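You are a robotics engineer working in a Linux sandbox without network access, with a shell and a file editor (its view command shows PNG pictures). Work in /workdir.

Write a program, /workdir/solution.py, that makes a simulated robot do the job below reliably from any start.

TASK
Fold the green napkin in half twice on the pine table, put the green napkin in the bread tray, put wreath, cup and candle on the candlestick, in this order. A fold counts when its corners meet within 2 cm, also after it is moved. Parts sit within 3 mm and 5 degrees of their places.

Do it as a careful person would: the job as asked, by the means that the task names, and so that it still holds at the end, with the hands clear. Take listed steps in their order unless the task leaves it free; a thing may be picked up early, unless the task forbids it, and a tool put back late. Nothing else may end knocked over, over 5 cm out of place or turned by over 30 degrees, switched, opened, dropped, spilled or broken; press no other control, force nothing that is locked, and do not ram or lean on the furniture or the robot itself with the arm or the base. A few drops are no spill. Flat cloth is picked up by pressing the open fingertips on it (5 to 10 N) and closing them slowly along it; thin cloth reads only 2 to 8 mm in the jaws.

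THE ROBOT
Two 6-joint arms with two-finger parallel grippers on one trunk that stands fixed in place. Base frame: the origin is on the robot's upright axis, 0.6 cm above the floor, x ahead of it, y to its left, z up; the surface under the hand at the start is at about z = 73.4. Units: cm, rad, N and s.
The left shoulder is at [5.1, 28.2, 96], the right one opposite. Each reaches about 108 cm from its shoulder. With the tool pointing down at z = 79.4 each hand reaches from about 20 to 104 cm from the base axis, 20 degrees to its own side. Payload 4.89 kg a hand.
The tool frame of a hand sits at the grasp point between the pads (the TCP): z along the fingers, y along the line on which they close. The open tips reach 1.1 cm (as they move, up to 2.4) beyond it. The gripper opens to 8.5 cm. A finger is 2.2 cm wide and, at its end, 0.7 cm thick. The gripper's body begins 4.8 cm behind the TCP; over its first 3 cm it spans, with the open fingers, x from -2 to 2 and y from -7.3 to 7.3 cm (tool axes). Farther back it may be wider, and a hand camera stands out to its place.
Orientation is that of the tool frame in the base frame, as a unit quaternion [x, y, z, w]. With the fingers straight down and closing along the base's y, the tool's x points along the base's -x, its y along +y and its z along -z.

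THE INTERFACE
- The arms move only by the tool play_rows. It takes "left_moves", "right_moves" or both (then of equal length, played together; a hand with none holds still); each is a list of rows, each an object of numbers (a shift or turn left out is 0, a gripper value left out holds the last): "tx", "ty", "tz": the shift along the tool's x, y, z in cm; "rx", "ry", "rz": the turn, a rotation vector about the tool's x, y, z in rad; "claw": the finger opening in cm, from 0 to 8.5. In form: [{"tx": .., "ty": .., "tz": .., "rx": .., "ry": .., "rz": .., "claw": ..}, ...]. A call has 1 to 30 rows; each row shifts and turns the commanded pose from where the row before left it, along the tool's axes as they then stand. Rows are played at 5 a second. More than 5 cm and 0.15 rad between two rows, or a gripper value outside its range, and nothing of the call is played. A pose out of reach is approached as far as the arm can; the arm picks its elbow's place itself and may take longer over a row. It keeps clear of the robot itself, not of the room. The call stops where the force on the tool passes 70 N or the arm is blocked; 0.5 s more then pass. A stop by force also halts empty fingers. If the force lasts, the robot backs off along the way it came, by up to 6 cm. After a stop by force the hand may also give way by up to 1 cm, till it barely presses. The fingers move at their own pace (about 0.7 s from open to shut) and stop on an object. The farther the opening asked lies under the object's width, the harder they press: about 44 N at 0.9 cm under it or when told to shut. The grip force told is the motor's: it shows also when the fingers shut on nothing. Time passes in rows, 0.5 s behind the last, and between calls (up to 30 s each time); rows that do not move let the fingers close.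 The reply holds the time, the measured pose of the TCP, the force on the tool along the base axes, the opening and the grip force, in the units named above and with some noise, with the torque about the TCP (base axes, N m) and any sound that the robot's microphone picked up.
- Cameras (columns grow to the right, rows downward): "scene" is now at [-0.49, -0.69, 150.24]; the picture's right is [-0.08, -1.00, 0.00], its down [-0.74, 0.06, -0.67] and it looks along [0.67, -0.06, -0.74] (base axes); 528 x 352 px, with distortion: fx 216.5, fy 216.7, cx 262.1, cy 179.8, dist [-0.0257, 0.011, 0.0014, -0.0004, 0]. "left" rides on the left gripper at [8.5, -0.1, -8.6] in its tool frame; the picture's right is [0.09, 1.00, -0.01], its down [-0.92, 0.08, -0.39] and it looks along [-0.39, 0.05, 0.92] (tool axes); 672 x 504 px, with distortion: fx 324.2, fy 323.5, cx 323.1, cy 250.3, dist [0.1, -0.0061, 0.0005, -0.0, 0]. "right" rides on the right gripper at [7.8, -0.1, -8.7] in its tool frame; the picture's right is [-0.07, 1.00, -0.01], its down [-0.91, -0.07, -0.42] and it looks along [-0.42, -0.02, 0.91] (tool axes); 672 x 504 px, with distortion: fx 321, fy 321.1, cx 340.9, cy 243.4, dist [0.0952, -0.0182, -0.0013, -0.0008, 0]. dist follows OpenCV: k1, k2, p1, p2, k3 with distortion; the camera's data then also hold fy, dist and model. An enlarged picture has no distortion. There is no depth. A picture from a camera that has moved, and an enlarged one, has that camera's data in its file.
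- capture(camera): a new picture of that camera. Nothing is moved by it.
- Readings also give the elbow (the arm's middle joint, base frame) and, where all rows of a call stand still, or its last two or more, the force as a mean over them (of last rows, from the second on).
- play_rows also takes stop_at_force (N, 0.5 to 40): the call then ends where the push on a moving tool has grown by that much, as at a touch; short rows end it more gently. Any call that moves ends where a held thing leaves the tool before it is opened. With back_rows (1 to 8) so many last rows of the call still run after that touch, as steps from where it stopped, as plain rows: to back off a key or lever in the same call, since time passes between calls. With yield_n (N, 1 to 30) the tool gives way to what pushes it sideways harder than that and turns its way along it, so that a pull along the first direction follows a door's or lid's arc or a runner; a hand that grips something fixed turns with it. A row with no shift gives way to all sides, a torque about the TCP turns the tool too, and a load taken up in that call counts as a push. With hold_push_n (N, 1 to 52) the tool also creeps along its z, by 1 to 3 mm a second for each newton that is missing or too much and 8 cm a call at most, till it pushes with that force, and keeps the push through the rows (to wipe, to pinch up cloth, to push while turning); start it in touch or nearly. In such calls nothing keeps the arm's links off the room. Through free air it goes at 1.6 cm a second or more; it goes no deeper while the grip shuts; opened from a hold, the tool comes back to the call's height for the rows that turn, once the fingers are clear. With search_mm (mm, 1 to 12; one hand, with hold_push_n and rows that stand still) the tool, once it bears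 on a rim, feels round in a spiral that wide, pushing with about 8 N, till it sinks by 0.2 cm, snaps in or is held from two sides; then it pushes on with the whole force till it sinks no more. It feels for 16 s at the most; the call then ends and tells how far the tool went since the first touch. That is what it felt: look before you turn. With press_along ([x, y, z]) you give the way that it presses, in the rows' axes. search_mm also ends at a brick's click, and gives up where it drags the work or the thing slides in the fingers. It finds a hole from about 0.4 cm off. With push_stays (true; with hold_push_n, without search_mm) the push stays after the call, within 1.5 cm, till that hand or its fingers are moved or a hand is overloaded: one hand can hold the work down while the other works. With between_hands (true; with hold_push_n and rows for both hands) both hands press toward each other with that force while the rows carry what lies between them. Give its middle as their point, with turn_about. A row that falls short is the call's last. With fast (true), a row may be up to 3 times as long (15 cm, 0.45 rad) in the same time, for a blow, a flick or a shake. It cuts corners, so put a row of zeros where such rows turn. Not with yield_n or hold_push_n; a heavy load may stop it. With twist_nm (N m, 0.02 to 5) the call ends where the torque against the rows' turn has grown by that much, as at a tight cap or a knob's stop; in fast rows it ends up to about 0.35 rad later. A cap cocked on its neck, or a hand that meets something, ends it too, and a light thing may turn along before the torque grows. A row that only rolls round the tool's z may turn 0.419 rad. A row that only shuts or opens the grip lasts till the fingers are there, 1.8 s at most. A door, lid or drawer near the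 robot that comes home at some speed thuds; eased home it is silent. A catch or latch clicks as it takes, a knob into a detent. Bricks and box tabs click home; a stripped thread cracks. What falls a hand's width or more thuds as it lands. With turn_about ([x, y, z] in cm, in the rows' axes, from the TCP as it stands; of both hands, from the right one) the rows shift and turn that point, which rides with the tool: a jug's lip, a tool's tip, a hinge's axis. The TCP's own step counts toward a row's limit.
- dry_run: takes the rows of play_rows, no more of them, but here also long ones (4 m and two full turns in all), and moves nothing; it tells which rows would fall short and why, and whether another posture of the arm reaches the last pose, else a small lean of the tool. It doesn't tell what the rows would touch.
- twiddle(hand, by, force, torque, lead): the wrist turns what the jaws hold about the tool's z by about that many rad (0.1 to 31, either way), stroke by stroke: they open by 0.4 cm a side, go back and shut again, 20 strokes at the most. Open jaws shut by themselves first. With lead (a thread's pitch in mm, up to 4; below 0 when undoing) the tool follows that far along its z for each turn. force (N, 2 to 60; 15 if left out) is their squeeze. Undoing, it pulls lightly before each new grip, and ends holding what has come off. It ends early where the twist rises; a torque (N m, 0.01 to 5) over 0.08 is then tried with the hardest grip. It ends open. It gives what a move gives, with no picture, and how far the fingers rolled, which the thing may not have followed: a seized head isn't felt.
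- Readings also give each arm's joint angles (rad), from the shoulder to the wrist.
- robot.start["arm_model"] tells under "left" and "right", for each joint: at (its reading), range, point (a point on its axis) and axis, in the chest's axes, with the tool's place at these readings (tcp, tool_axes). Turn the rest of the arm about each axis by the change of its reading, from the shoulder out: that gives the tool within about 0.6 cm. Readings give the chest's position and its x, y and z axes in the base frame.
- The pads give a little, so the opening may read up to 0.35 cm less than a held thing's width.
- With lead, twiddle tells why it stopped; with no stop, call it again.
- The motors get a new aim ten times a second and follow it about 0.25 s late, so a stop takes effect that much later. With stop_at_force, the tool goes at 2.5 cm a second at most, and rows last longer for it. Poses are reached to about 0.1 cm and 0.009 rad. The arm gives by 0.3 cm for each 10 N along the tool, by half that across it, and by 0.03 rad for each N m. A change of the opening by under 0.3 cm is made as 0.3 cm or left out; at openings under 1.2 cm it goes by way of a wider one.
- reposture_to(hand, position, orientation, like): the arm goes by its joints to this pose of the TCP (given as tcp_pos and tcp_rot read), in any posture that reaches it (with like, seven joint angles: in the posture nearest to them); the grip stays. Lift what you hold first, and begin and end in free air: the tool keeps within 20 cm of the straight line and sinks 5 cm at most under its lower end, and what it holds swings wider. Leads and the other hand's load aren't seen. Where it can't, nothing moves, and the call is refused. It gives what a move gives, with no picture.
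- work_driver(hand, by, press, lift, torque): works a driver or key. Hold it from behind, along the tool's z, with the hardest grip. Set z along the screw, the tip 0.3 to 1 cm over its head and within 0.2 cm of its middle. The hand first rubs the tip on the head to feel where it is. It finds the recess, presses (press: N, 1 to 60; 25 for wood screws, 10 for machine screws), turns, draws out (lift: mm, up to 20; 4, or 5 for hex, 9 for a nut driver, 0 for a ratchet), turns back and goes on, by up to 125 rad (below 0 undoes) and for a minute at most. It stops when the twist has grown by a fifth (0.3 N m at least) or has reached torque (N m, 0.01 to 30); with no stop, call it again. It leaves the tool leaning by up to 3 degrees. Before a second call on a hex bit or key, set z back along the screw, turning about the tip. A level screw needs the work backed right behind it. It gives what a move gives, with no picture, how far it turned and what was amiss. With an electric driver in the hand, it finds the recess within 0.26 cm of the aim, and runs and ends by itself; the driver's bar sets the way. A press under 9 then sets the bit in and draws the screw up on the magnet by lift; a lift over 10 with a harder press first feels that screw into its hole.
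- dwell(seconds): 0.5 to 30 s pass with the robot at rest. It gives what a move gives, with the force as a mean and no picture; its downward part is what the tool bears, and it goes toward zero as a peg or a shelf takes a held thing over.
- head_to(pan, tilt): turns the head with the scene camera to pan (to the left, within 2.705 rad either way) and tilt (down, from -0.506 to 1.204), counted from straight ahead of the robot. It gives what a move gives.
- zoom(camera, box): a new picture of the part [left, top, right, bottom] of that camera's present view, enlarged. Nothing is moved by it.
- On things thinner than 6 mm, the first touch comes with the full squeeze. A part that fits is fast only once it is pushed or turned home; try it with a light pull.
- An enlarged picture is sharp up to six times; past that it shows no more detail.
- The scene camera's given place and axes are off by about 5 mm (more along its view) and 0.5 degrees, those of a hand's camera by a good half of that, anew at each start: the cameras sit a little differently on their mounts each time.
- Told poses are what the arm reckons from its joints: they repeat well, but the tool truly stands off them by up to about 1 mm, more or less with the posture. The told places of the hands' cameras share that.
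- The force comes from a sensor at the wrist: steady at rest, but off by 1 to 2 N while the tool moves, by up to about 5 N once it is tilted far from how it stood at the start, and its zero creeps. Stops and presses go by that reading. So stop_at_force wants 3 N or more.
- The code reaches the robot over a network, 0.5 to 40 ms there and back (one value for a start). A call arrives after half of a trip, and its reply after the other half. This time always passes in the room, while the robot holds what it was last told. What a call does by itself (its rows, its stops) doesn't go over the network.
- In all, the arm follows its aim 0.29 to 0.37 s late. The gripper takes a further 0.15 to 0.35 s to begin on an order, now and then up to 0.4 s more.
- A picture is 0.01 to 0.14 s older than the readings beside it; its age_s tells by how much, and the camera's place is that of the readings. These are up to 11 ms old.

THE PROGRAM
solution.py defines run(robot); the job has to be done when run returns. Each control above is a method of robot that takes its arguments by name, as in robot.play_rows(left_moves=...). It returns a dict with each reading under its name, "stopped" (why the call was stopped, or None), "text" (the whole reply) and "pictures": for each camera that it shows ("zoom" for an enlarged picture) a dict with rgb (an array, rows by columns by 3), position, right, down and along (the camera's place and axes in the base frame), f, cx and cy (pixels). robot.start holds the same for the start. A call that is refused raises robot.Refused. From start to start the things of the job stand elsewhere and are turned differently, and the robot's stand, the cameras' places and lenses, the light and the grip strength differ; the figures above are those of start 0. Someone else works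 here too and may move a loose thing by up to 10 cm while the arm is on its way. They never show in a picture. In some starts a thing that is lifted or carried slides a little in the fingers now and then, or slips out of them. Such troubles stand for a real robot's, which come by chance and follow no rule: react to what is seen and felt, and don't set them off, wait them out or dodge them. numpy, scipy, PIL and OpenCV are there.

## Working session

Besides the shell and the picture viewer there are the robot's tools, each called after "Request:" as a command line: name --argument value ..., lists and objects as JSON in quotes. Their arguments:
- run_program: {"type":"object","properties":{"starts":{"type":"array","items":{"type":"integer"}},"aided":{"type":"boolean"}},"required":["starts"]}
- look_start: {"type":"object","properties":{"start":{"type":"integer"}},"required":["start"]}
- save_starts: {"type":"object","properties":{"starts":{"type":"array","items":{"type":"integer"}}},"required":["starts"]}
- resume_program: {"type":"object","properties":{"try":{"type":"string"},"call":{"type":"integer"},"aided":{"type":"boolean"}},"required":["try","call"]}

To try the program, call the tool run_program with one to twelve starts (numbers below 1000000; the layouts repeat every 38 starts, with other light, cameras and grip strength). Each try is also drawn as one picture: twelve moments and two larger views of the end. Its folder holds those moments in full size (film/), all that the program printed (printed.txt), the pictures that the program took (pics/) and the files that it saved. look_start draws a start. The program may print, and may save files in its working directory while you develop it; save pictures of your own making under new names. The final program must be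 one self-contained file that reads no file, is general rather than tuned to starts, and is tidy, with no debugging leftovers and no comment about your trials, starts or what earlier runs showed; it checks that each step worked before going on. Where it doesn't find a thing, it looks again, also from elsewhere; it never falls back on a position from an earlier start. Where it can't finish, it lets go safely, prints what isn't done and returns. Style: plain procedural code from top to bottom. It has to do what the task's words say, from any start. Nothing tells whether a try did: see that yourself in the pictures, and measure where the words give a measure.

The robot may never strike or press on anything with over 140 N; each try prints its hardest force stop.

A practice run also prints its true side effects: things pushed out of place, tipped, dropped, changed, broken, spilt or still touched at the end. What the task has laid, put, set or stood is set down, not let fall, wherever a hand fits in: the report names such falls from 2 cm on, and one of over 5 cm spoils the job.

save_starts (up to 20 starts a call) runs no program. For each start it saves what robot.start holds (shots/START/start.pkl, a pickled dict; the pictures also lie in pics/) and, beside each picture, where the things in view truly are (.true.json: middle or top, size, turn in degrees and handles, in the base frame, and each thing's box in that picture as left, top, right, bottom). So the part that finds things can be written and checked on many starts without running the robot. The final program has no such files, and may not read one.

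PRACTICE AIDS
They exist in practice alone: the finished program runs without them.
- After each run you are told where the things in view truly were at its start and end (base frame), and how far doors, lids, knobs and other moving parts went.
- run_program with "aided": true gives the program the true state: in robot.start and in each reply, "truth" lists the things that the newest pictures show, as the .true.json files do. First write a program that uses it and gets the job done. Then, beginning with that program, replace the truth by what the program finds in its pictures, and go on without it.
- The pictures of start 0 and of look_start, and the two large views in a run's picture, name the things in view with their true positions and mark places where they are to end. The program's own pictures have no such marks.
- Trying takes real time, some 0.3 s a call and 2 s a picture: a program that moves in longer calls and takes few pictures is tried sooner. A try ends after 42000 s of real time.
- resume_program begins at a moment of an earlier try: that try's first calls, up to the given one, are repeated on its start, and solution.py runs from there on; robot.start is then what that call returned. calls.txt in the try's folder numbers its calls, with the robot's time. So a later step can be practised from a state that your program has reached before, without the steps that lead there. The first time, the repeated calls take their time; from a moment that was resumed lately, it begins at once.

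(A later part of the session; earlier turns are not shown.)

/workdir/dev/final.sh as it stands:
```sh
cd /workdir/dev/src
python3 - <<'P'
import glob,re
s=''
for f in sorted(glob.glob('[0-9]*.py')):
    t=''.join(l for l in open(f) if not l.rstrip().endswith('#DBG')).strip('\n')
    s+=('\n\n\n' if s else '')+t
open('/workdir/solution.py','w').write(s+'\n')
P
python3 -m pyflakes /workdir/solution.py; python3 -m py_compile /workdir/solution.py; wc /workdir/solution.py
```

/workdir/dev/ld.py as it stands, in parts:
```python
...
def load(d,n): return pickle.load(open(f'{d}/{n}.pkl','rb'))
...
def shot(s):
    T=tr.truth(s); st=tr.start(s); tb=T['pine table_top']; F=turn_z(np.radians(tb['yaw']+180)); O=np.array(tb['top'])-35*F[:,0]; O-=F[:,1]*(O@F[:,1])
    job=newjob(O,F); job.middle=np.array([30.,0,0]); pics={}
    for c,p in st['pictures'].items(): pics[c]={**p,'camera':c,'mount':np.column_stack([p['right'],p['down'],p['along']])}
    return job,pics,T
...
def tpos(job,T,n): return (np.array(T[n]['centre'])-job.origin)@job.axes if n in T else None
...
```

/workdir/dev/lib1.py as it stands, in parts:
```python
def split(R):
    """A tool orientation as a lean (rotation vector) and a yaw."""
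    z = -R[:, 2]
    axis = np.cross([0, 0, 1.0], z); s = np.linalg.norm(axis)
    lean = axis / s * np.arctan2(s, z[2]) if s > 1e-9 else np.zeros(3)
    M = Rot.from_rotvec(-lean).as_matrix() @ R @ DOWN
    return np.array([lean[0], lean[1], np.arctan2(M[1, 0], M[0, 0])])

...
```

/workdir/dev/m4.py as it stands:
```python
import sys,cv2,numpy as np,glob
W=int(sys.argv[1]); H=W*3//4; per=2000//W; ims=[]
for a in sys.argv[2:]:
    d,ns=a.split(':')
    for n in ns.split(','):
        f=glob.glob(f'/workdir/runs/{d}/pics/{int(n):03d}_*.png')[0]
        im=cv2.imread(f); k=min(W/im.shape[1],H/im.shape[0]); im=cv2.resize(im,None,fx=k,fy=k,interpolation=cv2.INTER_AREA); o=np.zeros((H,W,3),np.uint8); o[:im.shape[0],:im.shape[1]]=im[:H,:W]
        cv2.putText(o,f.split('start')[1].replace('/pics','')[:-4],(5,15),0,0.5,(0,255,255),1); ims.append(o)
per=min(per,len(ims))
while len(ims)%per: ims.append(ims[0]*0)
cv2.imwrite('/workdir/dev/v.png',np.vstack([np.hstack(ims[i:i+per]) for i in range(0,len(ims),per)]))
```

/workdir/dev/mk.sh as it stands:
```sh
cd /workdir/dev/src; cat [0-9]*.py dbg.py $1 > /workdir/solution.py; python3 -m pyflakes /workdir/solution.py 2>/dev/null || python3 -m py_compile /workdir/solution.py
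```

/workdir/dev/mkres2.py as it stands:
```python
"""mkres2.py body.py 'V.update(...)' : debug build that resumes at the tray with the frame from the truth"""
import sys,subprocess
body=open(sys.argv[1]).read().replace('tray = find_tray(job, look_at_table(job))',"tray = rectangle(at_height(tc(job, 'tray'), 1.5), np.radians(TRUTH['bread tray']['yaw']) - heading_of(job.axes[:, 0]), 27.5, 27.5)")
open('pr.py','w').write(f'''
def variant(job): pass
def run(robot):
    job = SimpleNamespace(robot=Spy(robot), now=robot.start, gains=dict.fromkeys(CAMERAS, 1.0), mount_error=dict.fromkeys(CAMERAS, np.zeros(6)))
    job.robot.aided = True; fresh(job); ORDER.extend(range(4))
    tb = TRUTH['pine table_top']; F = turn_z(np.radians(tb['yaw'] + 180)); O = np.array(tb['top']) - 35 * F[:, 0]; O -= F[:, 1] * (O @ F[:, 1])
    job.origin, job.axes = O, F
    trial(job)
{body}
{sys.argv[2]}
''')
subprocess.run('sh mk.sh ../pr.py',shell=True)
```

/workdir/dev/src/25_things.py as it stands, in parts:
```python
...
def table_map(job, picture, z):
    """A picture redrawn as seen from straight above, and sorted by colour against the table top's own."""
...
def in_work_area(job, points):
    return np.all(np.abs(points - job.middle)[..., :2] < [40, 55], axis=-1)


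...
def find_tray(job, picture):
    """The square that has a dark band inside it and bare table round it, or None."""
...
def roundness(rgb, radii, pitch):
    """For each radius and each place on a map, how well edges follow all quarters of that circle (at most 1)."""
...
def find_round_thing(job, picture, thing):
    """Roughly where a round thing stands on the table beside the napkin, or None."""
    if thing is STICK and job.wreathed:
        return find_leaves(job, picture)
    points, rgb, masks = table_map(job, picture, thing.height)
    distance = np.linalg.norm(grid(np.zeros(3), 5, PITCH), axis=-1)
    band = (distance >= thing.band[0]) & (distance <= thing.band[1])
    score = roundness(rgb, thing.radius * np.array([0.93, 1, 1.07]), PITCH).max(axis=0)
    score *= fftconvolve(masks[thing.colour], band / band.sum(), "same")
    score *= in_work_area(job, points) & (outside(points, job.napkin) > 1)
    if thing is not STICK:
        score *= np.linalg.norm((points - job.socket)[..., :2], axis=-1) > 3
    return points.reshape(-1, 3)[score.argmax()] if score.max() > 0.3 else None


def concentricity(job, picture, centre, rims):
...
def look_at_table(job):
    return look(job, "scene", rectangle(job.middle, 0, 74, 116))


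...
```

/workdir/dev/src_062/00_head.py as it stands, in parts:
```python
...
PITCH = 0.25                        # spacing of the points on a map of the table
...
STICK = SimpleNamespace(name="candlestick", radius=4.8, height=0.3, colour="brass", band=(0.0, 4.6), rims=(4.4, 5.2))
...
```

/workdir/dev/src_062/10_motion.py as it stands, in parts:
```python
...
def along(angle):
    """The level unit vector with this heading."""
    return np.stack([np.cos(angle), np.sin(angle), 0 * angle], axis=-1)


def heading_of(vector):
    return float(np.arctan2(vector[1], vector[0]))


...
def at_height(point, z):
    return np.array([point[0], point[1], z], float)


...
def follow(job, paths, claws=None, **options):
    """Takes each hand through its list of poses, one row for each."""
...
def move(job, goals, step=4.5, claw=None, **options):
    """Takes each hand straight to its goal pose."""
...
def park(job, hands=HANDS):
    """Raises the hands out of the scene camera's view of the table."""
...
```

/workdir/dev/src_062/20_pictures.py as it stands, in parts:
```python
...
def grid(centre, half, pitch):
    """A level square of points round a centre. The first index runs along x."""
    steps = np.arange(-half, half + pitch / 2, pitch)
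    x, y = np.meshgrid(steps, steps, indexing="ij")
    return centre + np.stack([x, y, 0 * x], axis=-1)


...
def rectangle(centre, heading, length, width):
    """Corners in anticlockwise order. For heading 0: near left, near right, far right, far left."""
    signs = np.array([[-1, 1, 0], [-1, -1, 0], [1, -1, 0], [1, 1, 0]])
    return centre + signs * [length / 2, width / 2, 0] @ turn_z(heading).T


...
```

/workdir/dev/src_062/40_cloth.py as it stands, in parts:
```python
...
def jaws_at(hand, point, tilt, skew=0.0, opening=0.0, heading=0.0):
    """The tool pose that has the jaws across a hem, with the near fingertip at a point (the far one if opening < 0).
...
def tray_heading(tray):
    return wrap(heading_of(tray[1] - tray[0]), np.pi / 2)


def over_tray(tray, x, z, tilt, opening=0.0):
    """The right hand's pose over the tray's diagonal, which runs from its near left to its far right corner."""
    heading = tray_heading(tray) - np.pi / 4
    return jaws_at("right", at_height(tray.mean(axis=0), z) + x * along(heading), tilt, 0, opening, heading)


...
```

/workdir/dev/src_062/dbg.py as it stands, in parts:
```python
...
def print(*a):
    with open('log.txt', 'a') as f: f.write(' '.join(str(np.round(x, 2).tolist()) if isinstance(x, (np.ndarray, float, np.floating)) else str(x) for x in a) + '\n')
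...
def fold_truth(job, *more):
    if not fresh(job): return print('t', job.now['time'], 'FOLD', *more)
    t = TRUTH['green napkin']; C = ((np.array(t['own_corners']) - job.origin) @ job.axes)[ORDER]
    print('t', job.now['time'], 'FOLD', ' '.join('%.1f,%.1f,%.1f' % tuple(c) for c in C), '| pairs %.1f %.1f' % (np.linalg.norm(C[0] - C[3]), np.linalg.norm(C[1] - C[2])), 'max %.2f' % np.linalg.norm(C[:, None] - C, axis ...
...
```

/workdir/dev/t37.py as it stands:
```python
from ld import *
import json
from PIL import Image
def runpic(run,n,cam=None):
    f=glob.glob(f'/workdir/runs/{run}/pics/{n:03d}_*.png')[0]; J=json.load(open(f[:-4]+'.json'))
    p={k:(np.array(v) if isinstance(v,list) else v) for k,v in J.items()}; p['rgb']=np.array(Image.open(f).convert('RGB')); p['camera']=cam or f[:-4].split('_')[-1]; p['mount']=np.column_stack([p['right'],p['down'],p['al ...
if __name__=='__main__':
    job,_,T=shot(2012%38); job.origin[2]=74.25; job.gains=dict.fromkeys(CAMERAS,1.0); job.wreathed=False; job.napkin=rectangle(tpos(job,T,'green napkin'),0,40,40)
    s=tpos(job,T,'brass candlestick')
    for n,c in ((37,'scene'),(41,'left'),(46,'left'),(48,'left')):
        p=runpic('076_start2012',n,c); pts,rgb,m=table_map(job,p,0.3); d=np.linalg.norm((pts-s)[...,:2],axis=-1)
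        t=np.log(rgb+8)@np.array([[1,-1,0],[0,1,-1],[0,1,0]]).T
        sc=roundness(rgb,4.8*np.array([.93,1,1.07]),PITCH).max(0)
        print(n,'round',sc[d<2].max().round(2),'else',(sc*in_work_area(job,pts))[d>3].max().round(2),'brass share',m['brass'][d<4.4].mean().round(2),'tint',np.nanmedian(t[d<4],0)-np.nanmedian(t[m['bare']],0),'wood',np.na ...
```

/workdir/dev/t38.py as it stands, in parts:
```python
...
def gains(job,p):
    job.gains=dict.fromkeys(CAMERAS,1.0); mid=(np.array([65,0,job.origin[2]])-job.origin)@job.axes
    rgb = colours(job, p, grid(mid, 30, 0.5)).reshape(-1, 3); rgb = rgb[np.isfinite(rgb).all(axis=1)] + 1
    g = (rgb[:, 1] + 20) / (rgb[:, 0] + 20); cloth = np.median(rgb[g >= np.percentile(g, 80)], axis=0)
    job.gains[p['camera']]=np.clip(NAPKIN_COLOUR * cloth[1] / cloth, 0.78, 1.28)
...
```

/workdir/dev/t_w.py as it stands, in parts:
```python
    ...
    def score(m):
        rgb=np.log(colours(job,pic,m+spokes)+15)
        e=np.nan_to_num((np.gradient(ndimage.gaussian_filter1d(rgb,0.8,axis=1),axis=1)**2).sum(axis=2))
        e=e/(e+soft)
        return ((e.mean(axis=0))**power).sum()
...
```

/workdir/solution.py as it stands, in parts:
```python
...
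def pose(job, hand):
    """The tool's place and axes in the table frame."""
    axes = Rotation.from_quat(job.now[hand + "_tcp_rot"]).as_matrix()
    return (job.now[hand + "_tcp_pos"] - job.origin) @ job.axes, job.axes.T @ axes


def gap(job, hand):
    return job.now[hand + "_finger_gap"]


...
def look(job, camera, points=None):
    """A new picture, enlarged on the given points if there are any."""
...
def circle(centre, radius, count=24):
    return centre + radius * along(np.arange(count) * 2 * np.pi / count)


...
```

```bash
cd /workdir/dev; cat > t44.py <<'E'
from t38 import *
from t37 import runpic
import json
def one(s):
    job,pics,T=shot(int(s.split('start')[1])%38); job.middle=np.array([28,tpos(job,T,'green napkin')[1],0])
    gains(job,runpic(s,3))
    for f in sorted(glob.glob(f'/workdir/runs/{s}/pics/*_left.json'))[8:]:
        e=(np.array(json.load(open(f))['position'])-job.origin)@job.axes
        if abs(e[2]-41.6)<2 and e[1]-job.middle[1]>36: break
    else: return s,None
    p=runpic(s,int(os.path.basename(f)[:3])); q=tpos(job,T,'brass candlestick')
    pts,rgb,m=table_map(job,p,0.3)
    band=np.linalg.norm(grid(np.zeros(3),5,PITCH),axis=-1)<=4.6
    sc=roundness(rgb,4.8*np.array([.93,1,1.07]),PITCH).max(0)*in_work_area(job,pts)*fftconvolve(m['brass'],band/band.sum(),'same')
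    b=pts.reshape(-1,3)[sc.argmax()]; d=np.linalg.norm((pts-b)[...,:2],axis=-1); dq=np.linalg.norm((pts-q)[...,:2],axis=-1)
    return s,(round(float(sc.max()),2),round(float(sc[d>4].max()),2),round(float(np.linalg.norm((b-q)[:2])),1),round(float(sc[dq<3].max()),2),round(q[0]))
if __name__=='__main__':
    S=[os.path.basename(d) for d in glob.glob('/workdir/runs/0[4-7]*_start*') if os.path.exists(d+'/pics/007_zoom.png') and len(os.listdir(d+'/pics'))>250]
    S=list({s.split('start')[1]:s for s in sorted(S)}.values())
    D={s[9:]:o for s,o in Pool(2).map(one,S) if o}; print(len(D))
    print('low',sorted((o,s) for s,o in D.items())[:10]); print('off',[(s,o) for s,o in D.items() if o[2]>10.5]); print('margin',sorted((round(o[0]-o[1],2),s,o) for s,o in D.items())[:8])
E
python3 t44.py
```

```text
114
low [((0.17, 0.13, 23.1, 0.03, 44), '51'), ((0.27, 0.22, 1.5, 0.27, 52), '1901'), ((0.31, 0.3, 1.8, 0.31, 58), '1937'), ((0.32, 0.23, 1.3, 0.32, 47), '1935'), ((0.34, 0.24, 0.9, 0.34, 45), '1976'), ((0.35, 0.29, 1.8, 0.35, 49), '2006'), ((0.36, 0.18, 1.2, 0.36, 46), '2001'), ((0.36, 0.31, 0.9, 0.36, 44), '1989'), ((0.37, 0.23, 0.6, 0.37, 42), '2017'), ((0.37, 0.34, 1.7, 0.37, 53), '1920')]
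off [('51', (0.17, 0.13, 23.1, 0.03, 44))]
margin [(0.01, '1937', (0.31, 0.3, 1.8, 0.31, 58)), (0.03, '1920', (0.37, 0.34, 1.7, 0.37, 53)), (0.04, '51', (0.17, 0.13, 23.1, 0.03, 44)), (0.05, '1901', (0.27, 0.22, 1.5, 0.27, 52)), (0.05, '1989', (0.36, 0.31, 0.9, 0.36, 44)), (0.06, '2006', (0.35, 0.29, 1.8, 0.35, 49)), (0.09, '1935', (0.32, 0.23, 1.3, 0.32, 47)), (0.1, '1976', (0.34, 0.24, 0.9, 0.34, 45))]
```

```bash
cd /workdir/dev; python3 - <<'E'
p='src/25_things.py'; s=open(p).read()
old='''axis=-1) > 3
    return points.reshape(-1, 3)[score.argmax()] if score.max() > 0.3 else None
'''
new='''axis=-1) > 3
    least = 0.4 if thing is STICK and picture["camera"] == "scene" else 0.3   # from afar, a gap can pass for the foot
    return points.reshape(-1, 3)[score.argmax()] if score.max() > least else None
'''
if old in s: open(p,'w').write(s.replace(old,new))
E
grep -n "least = 0.4" src/25_things.py; python3 - <<'E'
import glob,json,os
for f in sorted(glob.glob('/workdir/runs/076_start2018/pics/*_zoom.json')):
    J=json.load(open(f))
    if J['position'][2]>140: print(os.path.basename(f)[:3],int(J['f']),end='; ')
E
```

```text
104:    least = 0.4 if thing is STICK and picture["camera"] == "scene" else 0.3   # from afar, a gap can pass for the foot
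007 344; 031 344; 033 671; 037 341; 071 341; 073 341; 075 798; 082 798; 091 705; 108 853; 130 863; 134 341; 136 341; 138 869; 145 869; 154 719; 162 713; 177 1465; 192 1378; 196 341; 198 341; 200 341; 202 341; 204 1463; 211 1463; 221 952; 233 341; 246 341; 251 341; 253 341; 322 1566; 350 1560; 357 1560; 363 1560; 370 1560; 
```

```bash
cd /workdir/dev; python3 m4.py 660 '076_start2018:91,130,154,192,221,253'
```

```text
(no output)
```

View /workdir/dev/v.png

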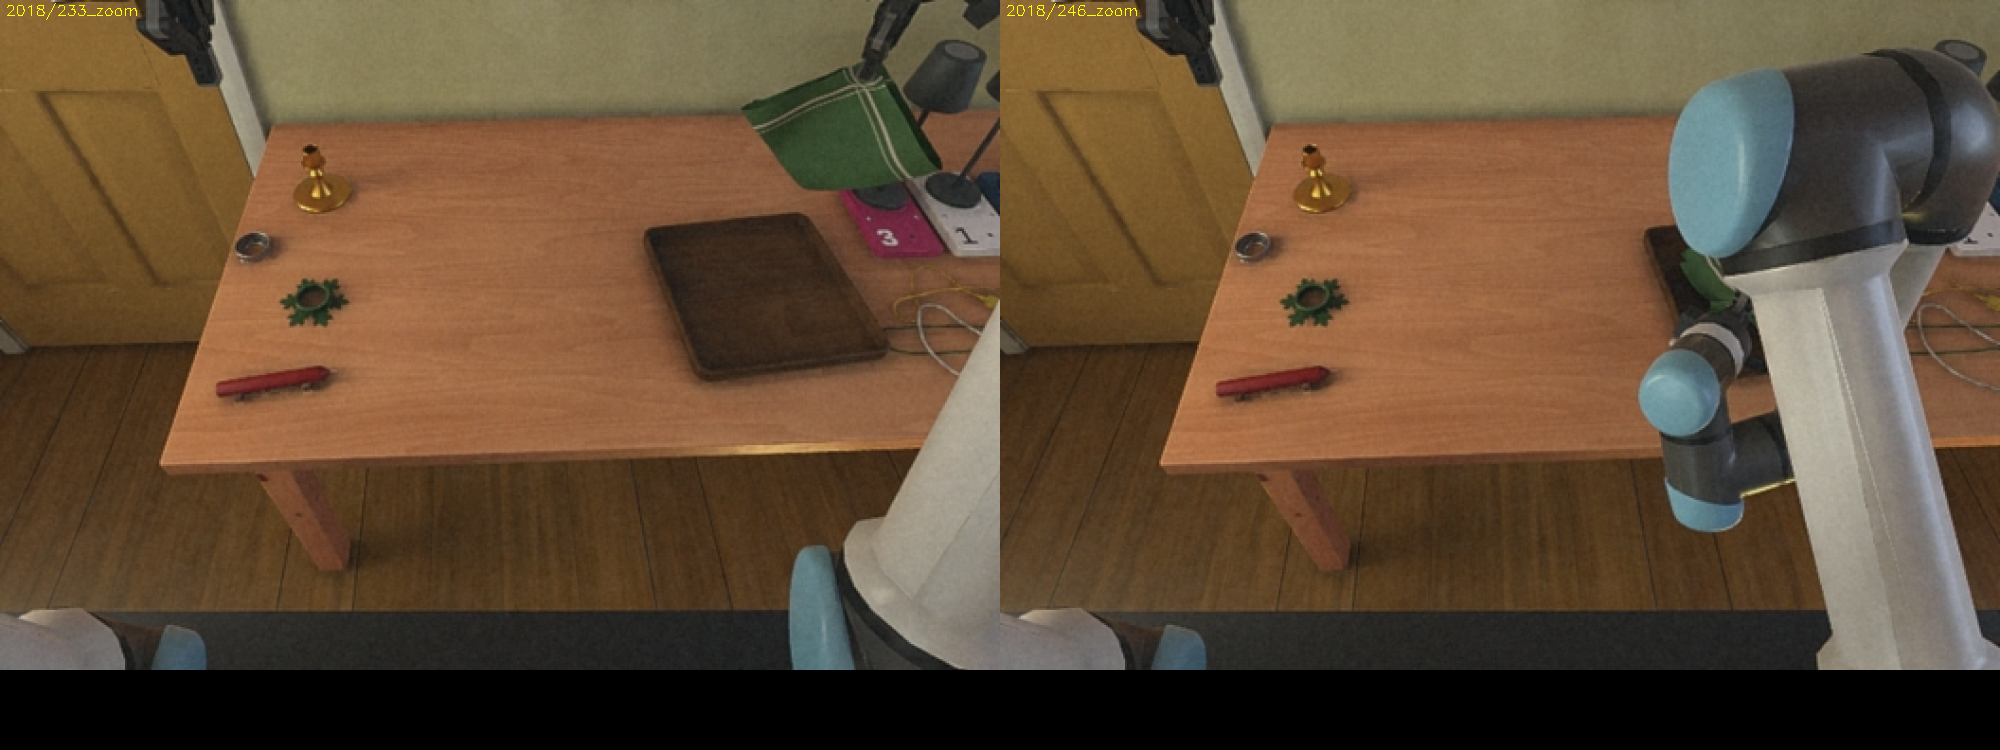

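```bash
cd /workdir; sed -n 196,240p runs/076_start2018/calls.txt | tr '\n' ';'; cd dev; cat > b8.py <<'E'
def trial(job):
    fold_truth(job, gap(job, 'right'), pose(job, 'right')[0], job.now.get('stopped'))
    look(job, 'right'); look(job, 'scene', circle(tc(job, 'napkin'), 18))
E
python3 mkres2.py b8.py ""; python3 m4.py 1000 '076_start2018:233,246'; cp ../solution.py probe.py; cp final_076.py ../solution.py
```

```text
196 242.6 s play_rows;197 245.8 s play_rows;198 247.1 s play_rows;199 247.1 s capture;200 247.2 s zoom;201 247.2 s capture;202 247.2 s capture;203 249.1 s play_rows;204 250.6 s play_rows;205 252.1 s play_rows;206 254.1 s play_rows;207 256.8 s play_rows;208 260.7 s play_rows;209 266.0 s play_rows;210 266.0 s capture;211 266.0 s zoom;212 267.5 s play_rows;213 268.7 s play_rows;214 273.6 s play_rows;215 274.7 s play_rows;216 275.8 s play_rows;217 277.2 s play_rows;218 278.7 s play_rows;219 280.5 s play_rows;220 281.8 s play_rows;221 282.6 s play_rows;222 282.6 s capture;223 282.7 s zoom;224 285.3 s play_rows;225 286.3 s play_rows;226 289.5 s play_rows;227 289.5 s capture;228 289.6 s zoom;229 290.2 s capture;230 290.2 s zoom;231 290.4 s dry_run;232 293.1 s play_rows;233 293.1 s capture;234 293.1 s zoom;235 294.1 s capture;236 294.1 s zoom;237 295.5 s play_rows;238 298.0 s play_rows;239 298.0 s capture;240 298.3 s dry_run;
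```

View /workdir/dev/v.png

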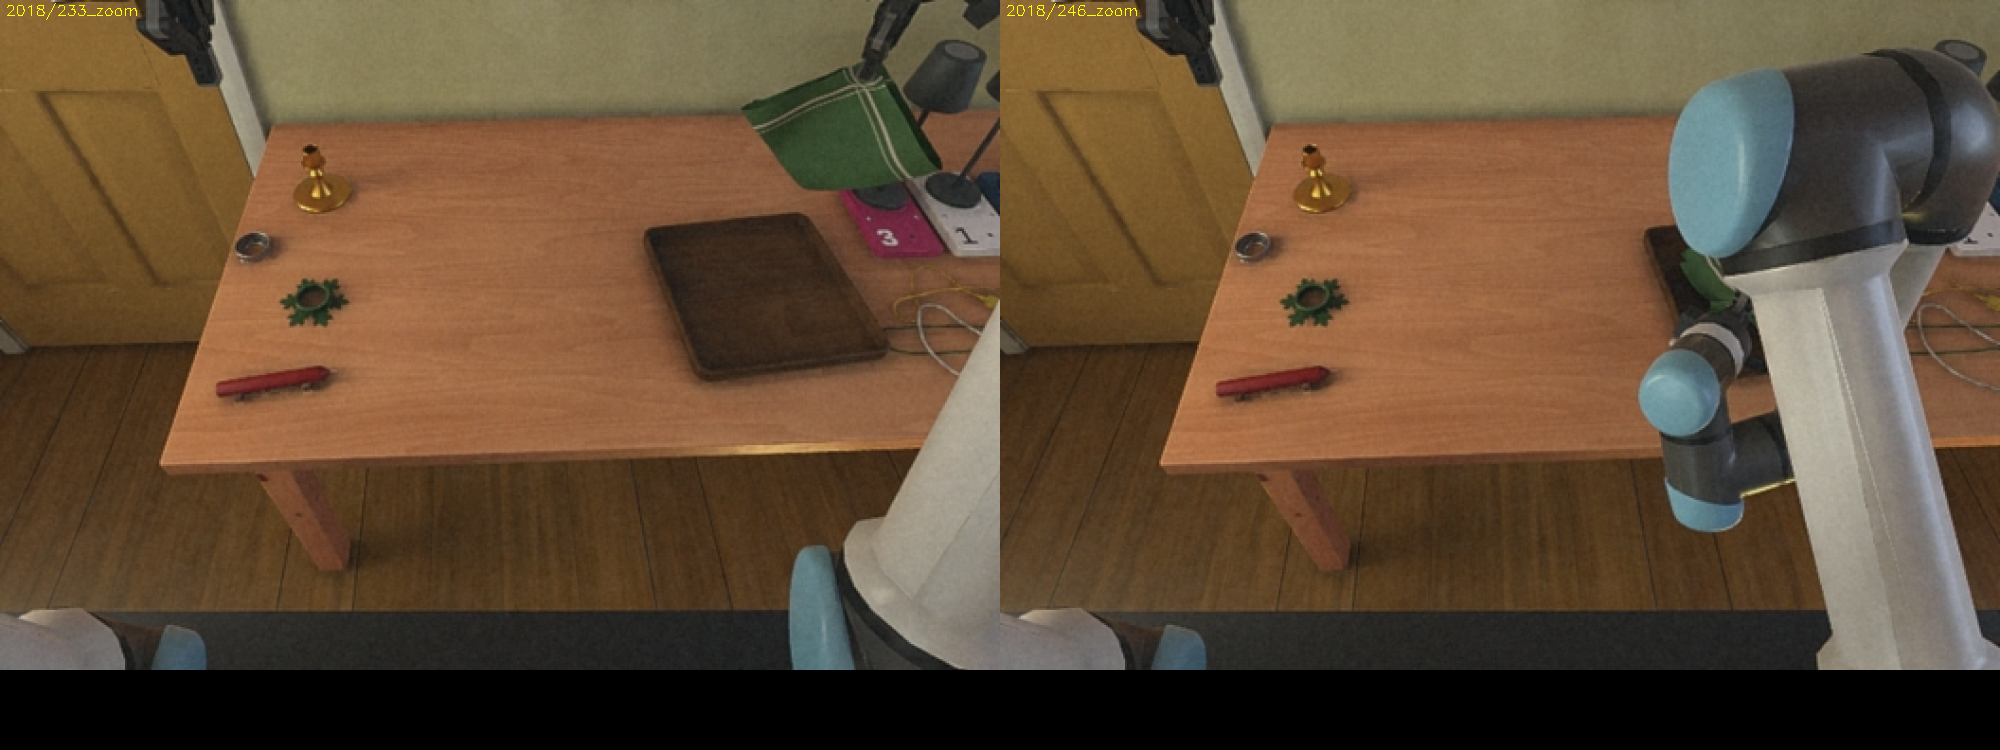

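```bash
cd /workdir/dev; cat > b9.py <<'E'
def trial(job):
    tray = find_tray(job, look_at_table(job))
    x, z, tilt = -8.7, 4.6, 1.08
    fold_truth(job, 'gripped', gap(job, 'right')); look(job, 'right')
    move(job, {"right": jaws_at("right", np.array([8, pose(job, 'right')[0][1], 30]), 0.2)}, step=2)
    move(job, {"right": over_tray(tray, 15, 30, 0.1)}, step=2.5)
    fold_truth(job, 'hanging', gap(job, 'right'))
    for point in [(15, 30, 0.1), (15, 26, 0.1), (-5, 6, 0.9), (x + 1.9, z, tilt)]:
        move(job, {"right": over_tray(tray, *point)}, step=1.5)
    fold_truth(job, 'drawn'); look(job, 'right')
    across = along(tray_heading(tray) + np.pi / 4)
    for ahead, aside in [(1.6, 2.5), (1.3, -2.5), (1, 2.5), (0.7, -2.5), (0.4, 1), (0, 0)]:
        move(job, {"right": over_tray(tray + aside * across, x + ahead, z, tilt)}, step=1.5)
    fold_truth(job, 'swayed'); look(job, 'right')
    stroke = [(0, 0), (0, 0), (0.5, 0), (1.2, 0), (2, 0), (3, 0.4), (4, 1.5), (5, 4)]
    way = [(x, z, tilt, 0.7)] + [(x - back, z + up, tilt, 1.5) for back, up in stroke]
    follow(job, {"right": [over_tray(tray, *point) for point in way]}, 1.5)
    fold_truth(job, 'released'); look(job, 'right')
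    park(job); look(job, 'scene', tray); fold_truth(job, 'end')
E
python3 mkres2.py b9.py ""
```

```text
(no output)
```

Request:
resume_program --try "076_start2018" --call 207 --aided true

```text
start 2018: the program crashed; ended at 257 s after 1 calls; force stops 0; side effects: table napkin is still touched; picture: runs/080_start2018/film.png
truly, at the start (base frame, cm): green napkin middle [62.1, -0.1, 73.4], its own corners [[42.8, 20.6, 73.4], [41.4, -19.4, 73.4], [81.4, -20.8, 73.4], [82.8, 19.2, 73.4]], 100% lying open; pine table top [72.6, -49.7, 73.4], turned -178.0 degrees; bread tray top [61.0, -36.7, 74.0], turned -81.0 degrees; brass candlestick middle [83.7, 31.4, 78.3], turned 25.0 degrees; leaf wreath middle [59.7, 28.1, 74.2], turned 120.0 degrees; drip cup middle [70.2, 39.7, 74.2], turned -25.0 degrees; red candle middle [45.3, 30.3, 74.8], turned 101.0 degrees; candle rest middle [45.3, 30.7, 73.9], turned -79.0 degrees
truly, at the end (base frame, cm): green napkin middle [44.6, 1.2, 73.8], its own corners [[34.1, 1.0, 76.5], [34.3, 1.5, 76.2], [33.9, 1.0, 76.8], [33.8, 0.6, 76.9]], 25% lying open; brass candlestick middle [83.7, 31.4, 78.3], turned 25.0 degrees; leaf wreath middle [59.7, 28.1, 74.2], turned 120.0 degrees; drip cup middle [70.2, 39.7, 74.2], turned -25.0 degrees; red candle middle [45.3, 30.3, 74.8], turned 101.0 degrees; candle rest middle [45.3, 30.7, 73.9], turned -79.0 degrees
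Traceback (most recent call last):
  File "solution.py", line 1521, in run
    trial(job)
    ~~~~~^^^^^
  File "solution.py", line 1523, in trial
    tray = rectangle(at_height(tc(job, 'tray'), 1.5), np.radians(TRUTH['bread tray']['yaw']) - heading_of(job.axes[:, 0]), 27.5, 27.5)
                               ~~^^^^^^^^^^^^^
  File "solution.py", line 1482, in tc
    def tc(job, name): return (np.array(TRUTH[FULL[name]]['centre']) - job.origin) @ job.axes
                                        ~~~~~^^^^^^^^^^^^
KeyError: 'bread tray'
```

```bash
cd /workdir; cp dev/final_076.py solution.py; d=$(ls -d runs/* | tail -1); cut -c1-220 $d/log.txt; n=$(ls $d/pics/*_right.png $d/pics/*_zoom.png | xargs -n1 basename | cut -c1-3 | tr '\n' ',' | sed 's/,$//'); cd dev; python3 m4.py 660 "$(basename $d):$n"
```

```text
cut: runs/080_start2018/log.txt: No such file or directory
ls: cannot access 'runs/080_start2018/pics/*_right.png': No such file or directory
ls: cannot access 'runs/080_start2018/pics/*_zoom.png': No such file or directory
basename: missing operand
Try 'basename --help' for more information.
Traceback (most recent call last):
  File "/workdir/dev/m4.py", line 6, in <module>
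    f=glob.glob(f'/workdir/runs/{d}/pics/{int(n):03d}_*.png')[0]
                                          ~~~^^^
ValueError: invalid literal for int() with base 10: ''
```

View /workdir/dev/v.png

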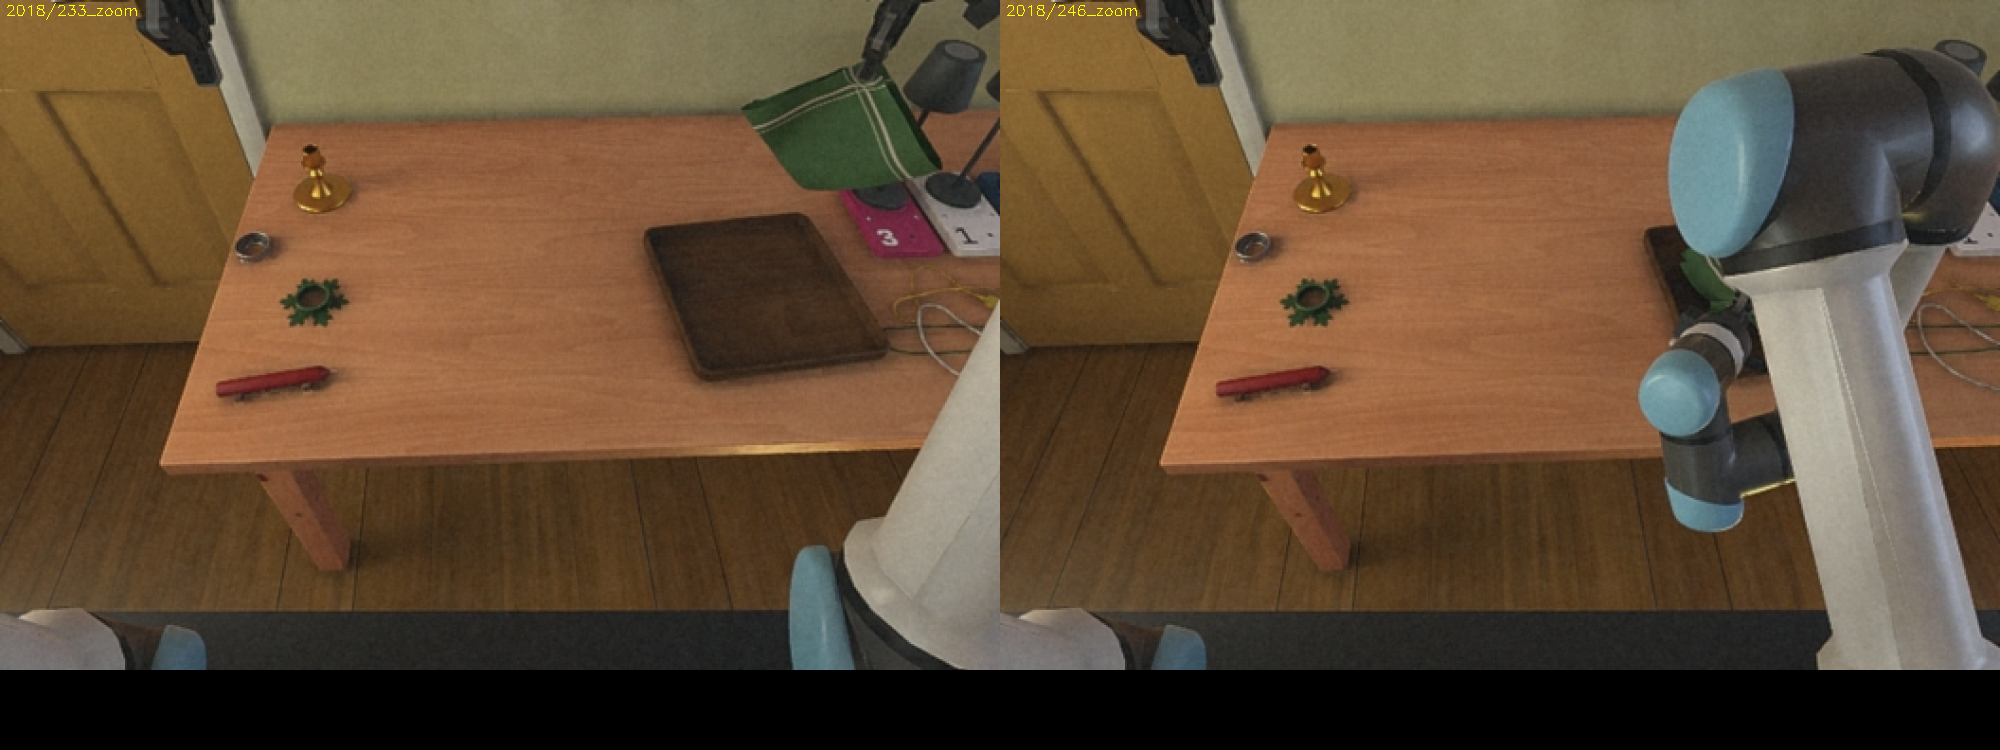

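```bash
cd /workdir/dev; python3 - <<'E'
s=open('b9.py').read()
s=s.replace("    tray = find_tray(job, look_at_table(job))\n","    tray = rectangle(at_height((np.array([61.2, -38.3, 74]) - job.origin) @ job.axes, 1.5), np.radians(-82) - heading_of(job.axes[:, 0]), 27.5, 27.5)\n")
open('b9.py','w').write(s)
E
python3 mkres2.py b9.py ""
```

```text
(no output)
```

Request:
resume_program --try "076_start2018" --call 207 --aided true

```text
start 2018: the program crashed; ended at 257 s after 1 calls; force stops 0; side effects: table napkin is still touched; picture: runs/081_start2018/film.png
truly, at the start (base frame, cm): green napkin middle [62.1, -0.1, 73.4], its own corners [[42.8, 20.6, 73.4], [41.4, -19.4, 73.4], [81.4, -20.8, 73.4], [82.8, 19.2, 73.4]], 100% lying open; pine table top [72.6, -49.7, 73.4], turned -178.0 degrees; bread tray top [61.0, -36.7, 74.0], turned -81.0 degrees; brass candlestick middle [83.7, 31.4, 78.3], turned 25.0 degrees; leaf wreath middle [59.7, 28.1, 74.2], turned 120.0 degrees; drip cup middle [70.2, 39.7, 74.2], turned -25.0 degrees; red candle middle [45.3, 30.3, 74.8], turned 101.0 degrees; candle rest middle [45.3, 30.7, 73.9], turned -79.0 degrees
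truly, at the end (base frame, cm): green napkin middle [44.6, 1.2, 73.8], its own corners [[34.1, 1.0, 76.5], [34.3, 1.5, 76.2], [33.9, 1.0, 76.8], [33.8, 0.6, 76.9]], 25% lying open; brass candlestick middle [83.7, 31.4, 78.3], turned 25.0 degrees; leaf wreath middle [59.7, 28.1, 74.2], turned 120.0 degrees; drip cup middle [70.2, 39.7, 74.2], turned -25.0 degrees; red candle middle [45.3, 30.3, 74.8], turned 101.0 degrees; candle rest middle [45.3, 30.7, 73.9], turned -79.0 degrees
Traceback (most recent call last):
  File "solution.py", line 1519, in run
    tb = TRUTH['pine table_top']; F = turn_z(np.radians(tb['yaw'] + 180)); O = np.array(tb['top']) - 35 * F[:, 0]; O -= F[:, 1] * (O @ F[:, 1])
         ~~~~~^^^^^^^^^^^^^^^^^^
KeyError: 'pine table_top'
```

```bash
cd /workdir; cp dev/final_076.py solution.py; d=$(ls -d runs/* | tail -1); cut -c1-220 $d/log.txt; n=$(ls $d/pics/*_right.png $d/pics/*_zoom.png | xargs -n1 basename | cut -c1-3 | tr '\n' ',' | sed 's/,$//'); cd dev; python3 m4.py 500 "$(basename $d):$n"
```

```text
cut: runs/081_start2018/log.txt: No such file or directory
ls: cannot access 'runs/081_start2018/pics/*_right.png': No such file or directory
ls: cannot access 'runs/081_start2018/pics/*_zoom.png': No such file or directory
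basename: missing operand
Try 'basename --help' for more information.
Traceback (most recent call last):
  File "/workdir/dev/m4.py", line 6, in <module>
    f=glob.glob(f'/workdir/runs/{d}/pics/{int(n):03d}_*.png')[0]
                                          ~~~^^^
ValueError: invalid literal for int() with base 10: ''
```

```bash
cd /workdir/dev; python3 mkres2.py b9.py "TRUTH['pine table_top'] = {'top': [72.6, -49.7, 73.4], 'yaw': -178.0}"; tail -2 ../solution.py
```

```text
TRUTH['pine table_top'] = {'top': [72.6, -49.7, 73.4], 'yaw': -178.0}
```

Request:
resume_program --try "076_start2018" --call 207 --aided true

```text
start 2018: the program ran to its end; ended at 289 s after 26 calls; force stops 0; side effects: none; picture: runs/082_start2018/film.png
truly, at the start (base frame, cm): green napkin middle [62.1, -0.1, 73.4], its own corners [[42.8, 20.6, 73.4], [41.4, -19.4, 73.4], [81.4, -20.8, 73.4], [82.8, 19.2, 73.4]], 100% lying open; pine table top [72.6, -49.7, 73.4], turned -178.0 degrees; bread tray top [61.0, -36.7, 74.0], turned -81.0 degrees; brass candlestick middle [83.7, 31.4, 78.3], turned 25.0 degrees; leaf wreath middle [59.7, 28.1, 74.2], turned 120.0 degrees; drip cup middle [70.2, 39.7, 74.2], turned -25.0 degrees; red candle middle [45.3, 30.3, 74.8], turned 101.0 degrees; candle rest middle [45.3, 30.7, 73.9], turned -79.0 degrees
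truly, at the end (base frame, cm): green napkin middle [60.6, -37.9, 74.9], its own corners [[51.7, -30.4, 75.9], [52.7, -29.8, 75.9], [51.4, -29.7, 74.5], [51.0, -30.6, 76.4]], 23% lying open; pine table top [72.6, -49.7, 73.4], turned -178.0 degrees; bread tray top [61.2, -38.3, 74.0], turned -82.0 degrees; brass candlestick middle [83.7, 31.4, 78.3], turned 25.0 degrees; leaf wreath middle [59.7, 28.1, 74.2], turned 120.0 degrees; drip cup middle [70.2, 39.7, 74.2], turned -25.0 degrees; red candle middle [45.3, 30.3, 74.8], turned 101.0 degrees
```

```bash
cd /workdir; cp dev/final_076.py solution.py; d=$(ls -d runs/* | tail -1); cut -c1-220 $d/log.txt; n=$(ls $d/pics/*_right.png $d/pics/*_zoom.png | xargs -n1 basename | cut -c1-3 | tr '\n' ',' | sed 's/,$//'); cd dev; python3 m4.py 500 "$(basename $d):$n"
```

```text
t 256.8 FOLD -1.7,-0.2,3.1 -1.5,0.3,2.8 -1.9,-0.2,3.4 -2.0,-0.6,3.5 | pairs 0.6 0.9 max 1.24 top 3.5 gripped 0.2
t 266.0 FOLD 35.3,-49.7,33.1 35.7,-49.3,32.7 35.3,-49.5,33.5 35.1,-50.0,33.6 | pairs 0.6 0.9 max 1.29 top 33.6 hanging 0.2
t 274.2 FOLD 16.7,-34.6,6.0 17.4,-34.4,5.8 16.6,-34.3,6.1 16.2,-34.5,6.3 | pairs 0.6 0.9 max 1.32 top 6.3 drawn
t 281.9 FOLD 15.1,-33.4,6.0 15.9,-33.1,5.7 15.1,-33.1,6.1 14.6,-33.4,6.3 | pairs 0.6 0.9 max 1.37 top 6.3 swayed
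t 284.4 FOLD 14.8,-32.2,2.5 15.8,-31.6,2.5 14.5,-31.5,1.1 14.1,-32.4,3.0 | pairs 0.9 1.9 max 2.14 top 4.9 released
t 288.7 FOLD 14.8,-32.2,2.5 15.8,-31.6,2.5 14.5,-31.5,1.1 14.1,-32.4,3.0 | pairs 0.9 1.9 max 2.14 top 4.9 end
```

View /workdir/dev/v.png

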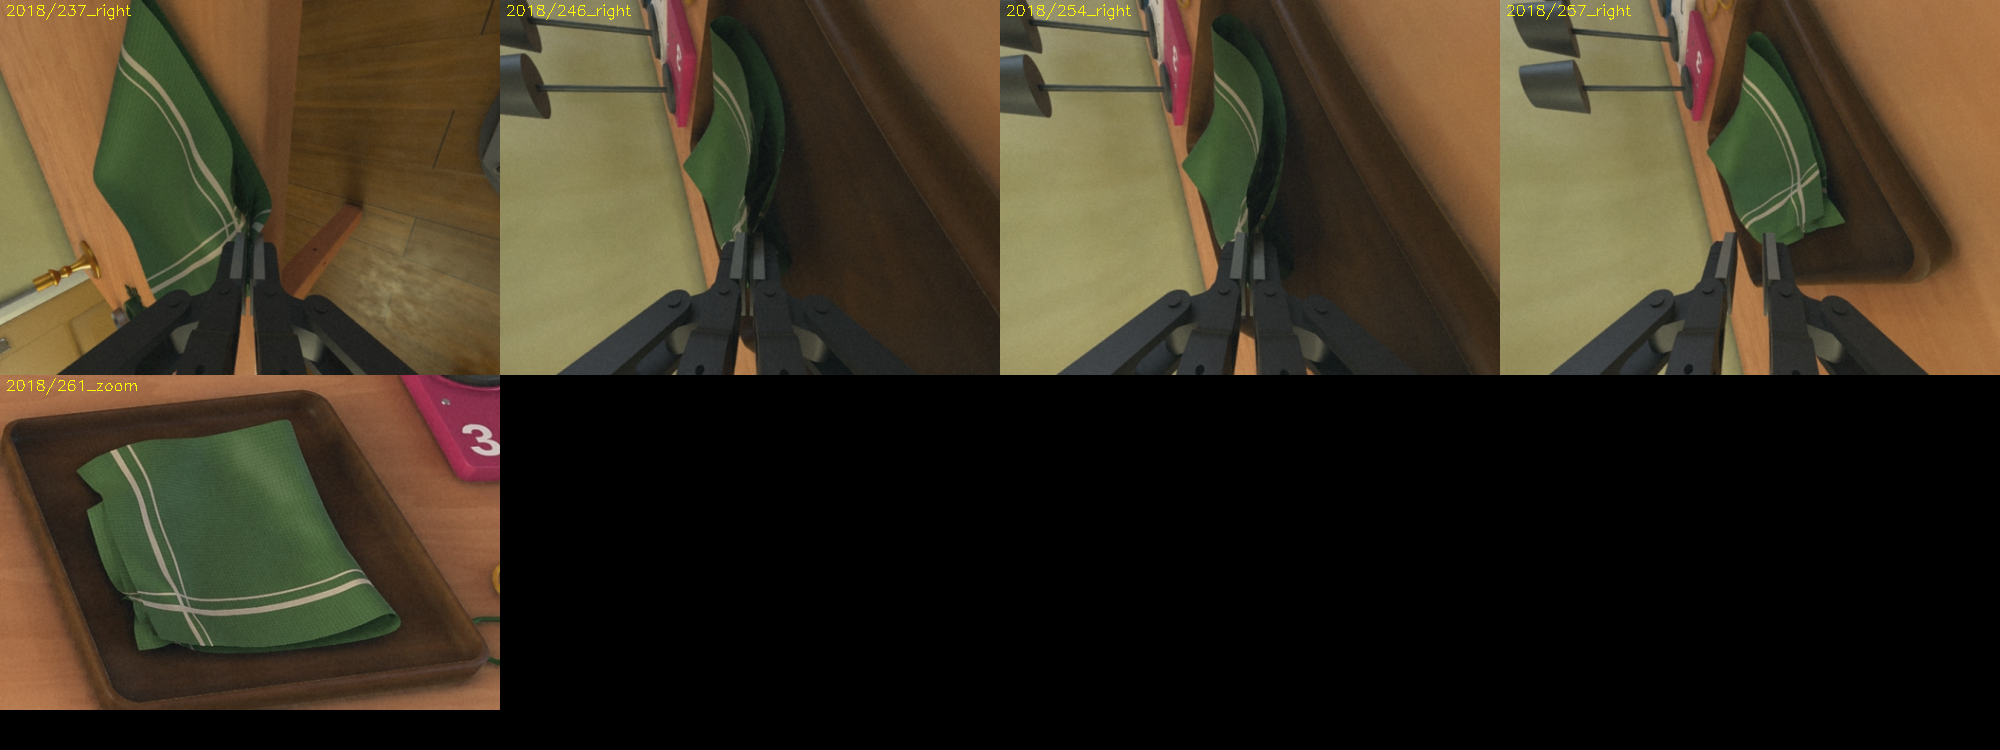

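```bash
cd /workdir/dev; sh final.sh 2>/dev/null; python3 lint.py; cp ../solution.py final_083.py; diff final_076.py final_083.py
```

```text
 1402  8393 65824 /workdir/solution.py
unused top {'run'}
326c326
<         "brass": (redder > -0.15) & (yellower > -0.05),
---
>         "brass": (redder > -0.15) & is_wood(rgb),
411c411,412
<     return points.reshape(-1, 3)[score.argmax()] if score.max() > 0.3 else None
---
>     least = 0.4 if thing is STICK and picture["camera"] == "scene" else 0.3   # from afar, a gap can pass for the foot
>     return points.reshape(-1, 3)[score.argmax()] if score.max() > least else None
```

```bash
cd /workdir/dev; tail -n 30 b1.py b2.py | cut -c1-190; for d in ../runs/058* ../runs/059* ../runs/060*; do echo $d; [ -f $d/log.txt ] && grep FOLD $d/log.txt | sed 's/.*|//' | head -12 | tr '\n' ';' | cut -c1-600; echo; done
```

```text
==> b1.py <==
def trial(job):
    tray = find_tray(job, look_at_table(job))
    for point in [(15, 30, 0.1), (15, 26, 0.1)] + V['path']:
        move(job, {"right": over_tray(tray, *point)}, step=1.5)
    fold_truth(job, job.now['right_wrist_force'])
    x, z, tilt = V['path'][-1]
    way = [(x, z, tilt, 0.7)] + [(x - back, z + up, tilt, 1.5) for back, up in V['stroke']]
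    follow(job, {"right": [over_tray(tray, *point) for point in way]}, 1.5)
    fold_truth(job)
    look(job, "right")
    park(job)
    look(job, "scene", tray); fold_truth(job)

==> b2.py <==
def trial(job):
    tray = find_tray(job, look_at_table(job))
    side = along(tray_heading(tray) + np.pi / 4)
    for x, z, tilt, *y in [(15, 30, 0.1)] + V['path']:
        place, axes = over_tray(tray, x, z, tilt)
        move(job, {"right": (place + sum(y) * side, axes)}, step=V.get('step', 1.5))
        if z < 7: fold_truth(job, x, z, tilt, y, job.now['right_wrist_force'])
    look(job, "right")
    way = [(x, z, tilt, 0.7)] + [(x - back, z + up, tilt, 1.5) for back, up in V.get('stroke', [(0, 0), (0, 0), (0.5, 0), (1.2, 0), (2, 0), (3, 0.4), (4, 1.5), (5, 4)])]
    follow(job, {"right": [over_tray(tray, *point) for point in way]}, 1.5)
    fold_truth(job)
    look(job, "right")
    park(job)
    look(job, "scene", tray); fold_truth(job)
../runs/058_start1927
 pairs 0.6 0.1 max 0.85 top 8.1 -5 6 0.9 [] [2.0, 0.4, -0.3]; pairs 0.7 0.1 max 0.86 top 6.2 -7 4.6 1.08 [] [2.2, -0.3, -0.3]; pairs 0.7 0.2 max 0.86 top 6.1 -7.3 4.6 1.08 [2.5] [2.1, -0.4, -0.8]; pairs 0.7 0.1 max 0.86 top 6.1 -7.6 4.6 1.08 [-2.5] [2.7, 0.6, -0.9]; pairs 0.7 0.1 max 0.92 top 6.1 -7.9 4.6 1.08 [2.5] [2.1, 0.2, -0.5]; pairs 0.6 0.1 max 0.85 top 6.1 -8.2 4.6 1.08 [-2.5] [2.4, 0.2, -0.4]; pairs 0.7 0.1 max 0.92 top 6.2 -8.5 4.6 1.08 [1] [1.8, 0.1, -0.9]; pairs 0.6 0.0 max 0.85 top 6.0 -8.9 4.6 1.08 [] [2.4, 0.3, -0.5]; pairs 0.8 0.3 max 1.08 top 4.6; pairs 0.8 0.3 max 1.08 top 4.

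../runs/059_start1976
 pairs 0.7 0.8 max 0.93 top 8.3 -5 6 0.9 [] [0.2, -1.0, 0.8]; pairs 0.7 0.7 max 0.88 top 6.2 -8.9 4.6 1.08 [] [0.3, -1.1, 0.4]; pairs 0.8 1.0 max 2.30 top 5.7; pairs 0.8 1.1 max 2.35 top 5.7;

../runs/060_start1976
 pairs 0.7 0.7 max 0.88 top 8.3 -5 6 0.9 [] [0.2, -1.3, 0.3]; pairs 0.7 0.7 max 0.88 top 6.2 -7 4.6 1.08 [] [0.9, -1.1, 0.7]; pairs 0.5 0.7 max 0.77 top 6.3 -7.3 4.6 1.08 [2.5] [0.2, -1.5, 0.0]; pairs 0.7 0.7 max 0.88 top 6.2 -7.6 4.6 1.08 [-2.5] [0.8, -0.7, 0.5]; pairs 0.6 0.7 max 0.84 top 6.4 -7.9 4.6 1.08 [2.5] [0.1, -1.2, 0.8]; pairs 0.5 0.7 max 0.84 top 6.1 -8.2 4.6 1.08 [-2.5] [0.3, -1.1, 0.1]; pairs 0.6 0.7 max 0.84 top 6.3 -8.5 4.6 1.08 [1] [-0.3, -1.2, 0.0]; pairs 0.6 0.7 max 0.84 top 6.2 -8.9 4.6 1.08 [] [0.3, -0.5, 0.4]; pairs 0.8 0.8 max 1.50 top 5.8; pairs 0.8 0.8 max 1.50 top 5.8
```

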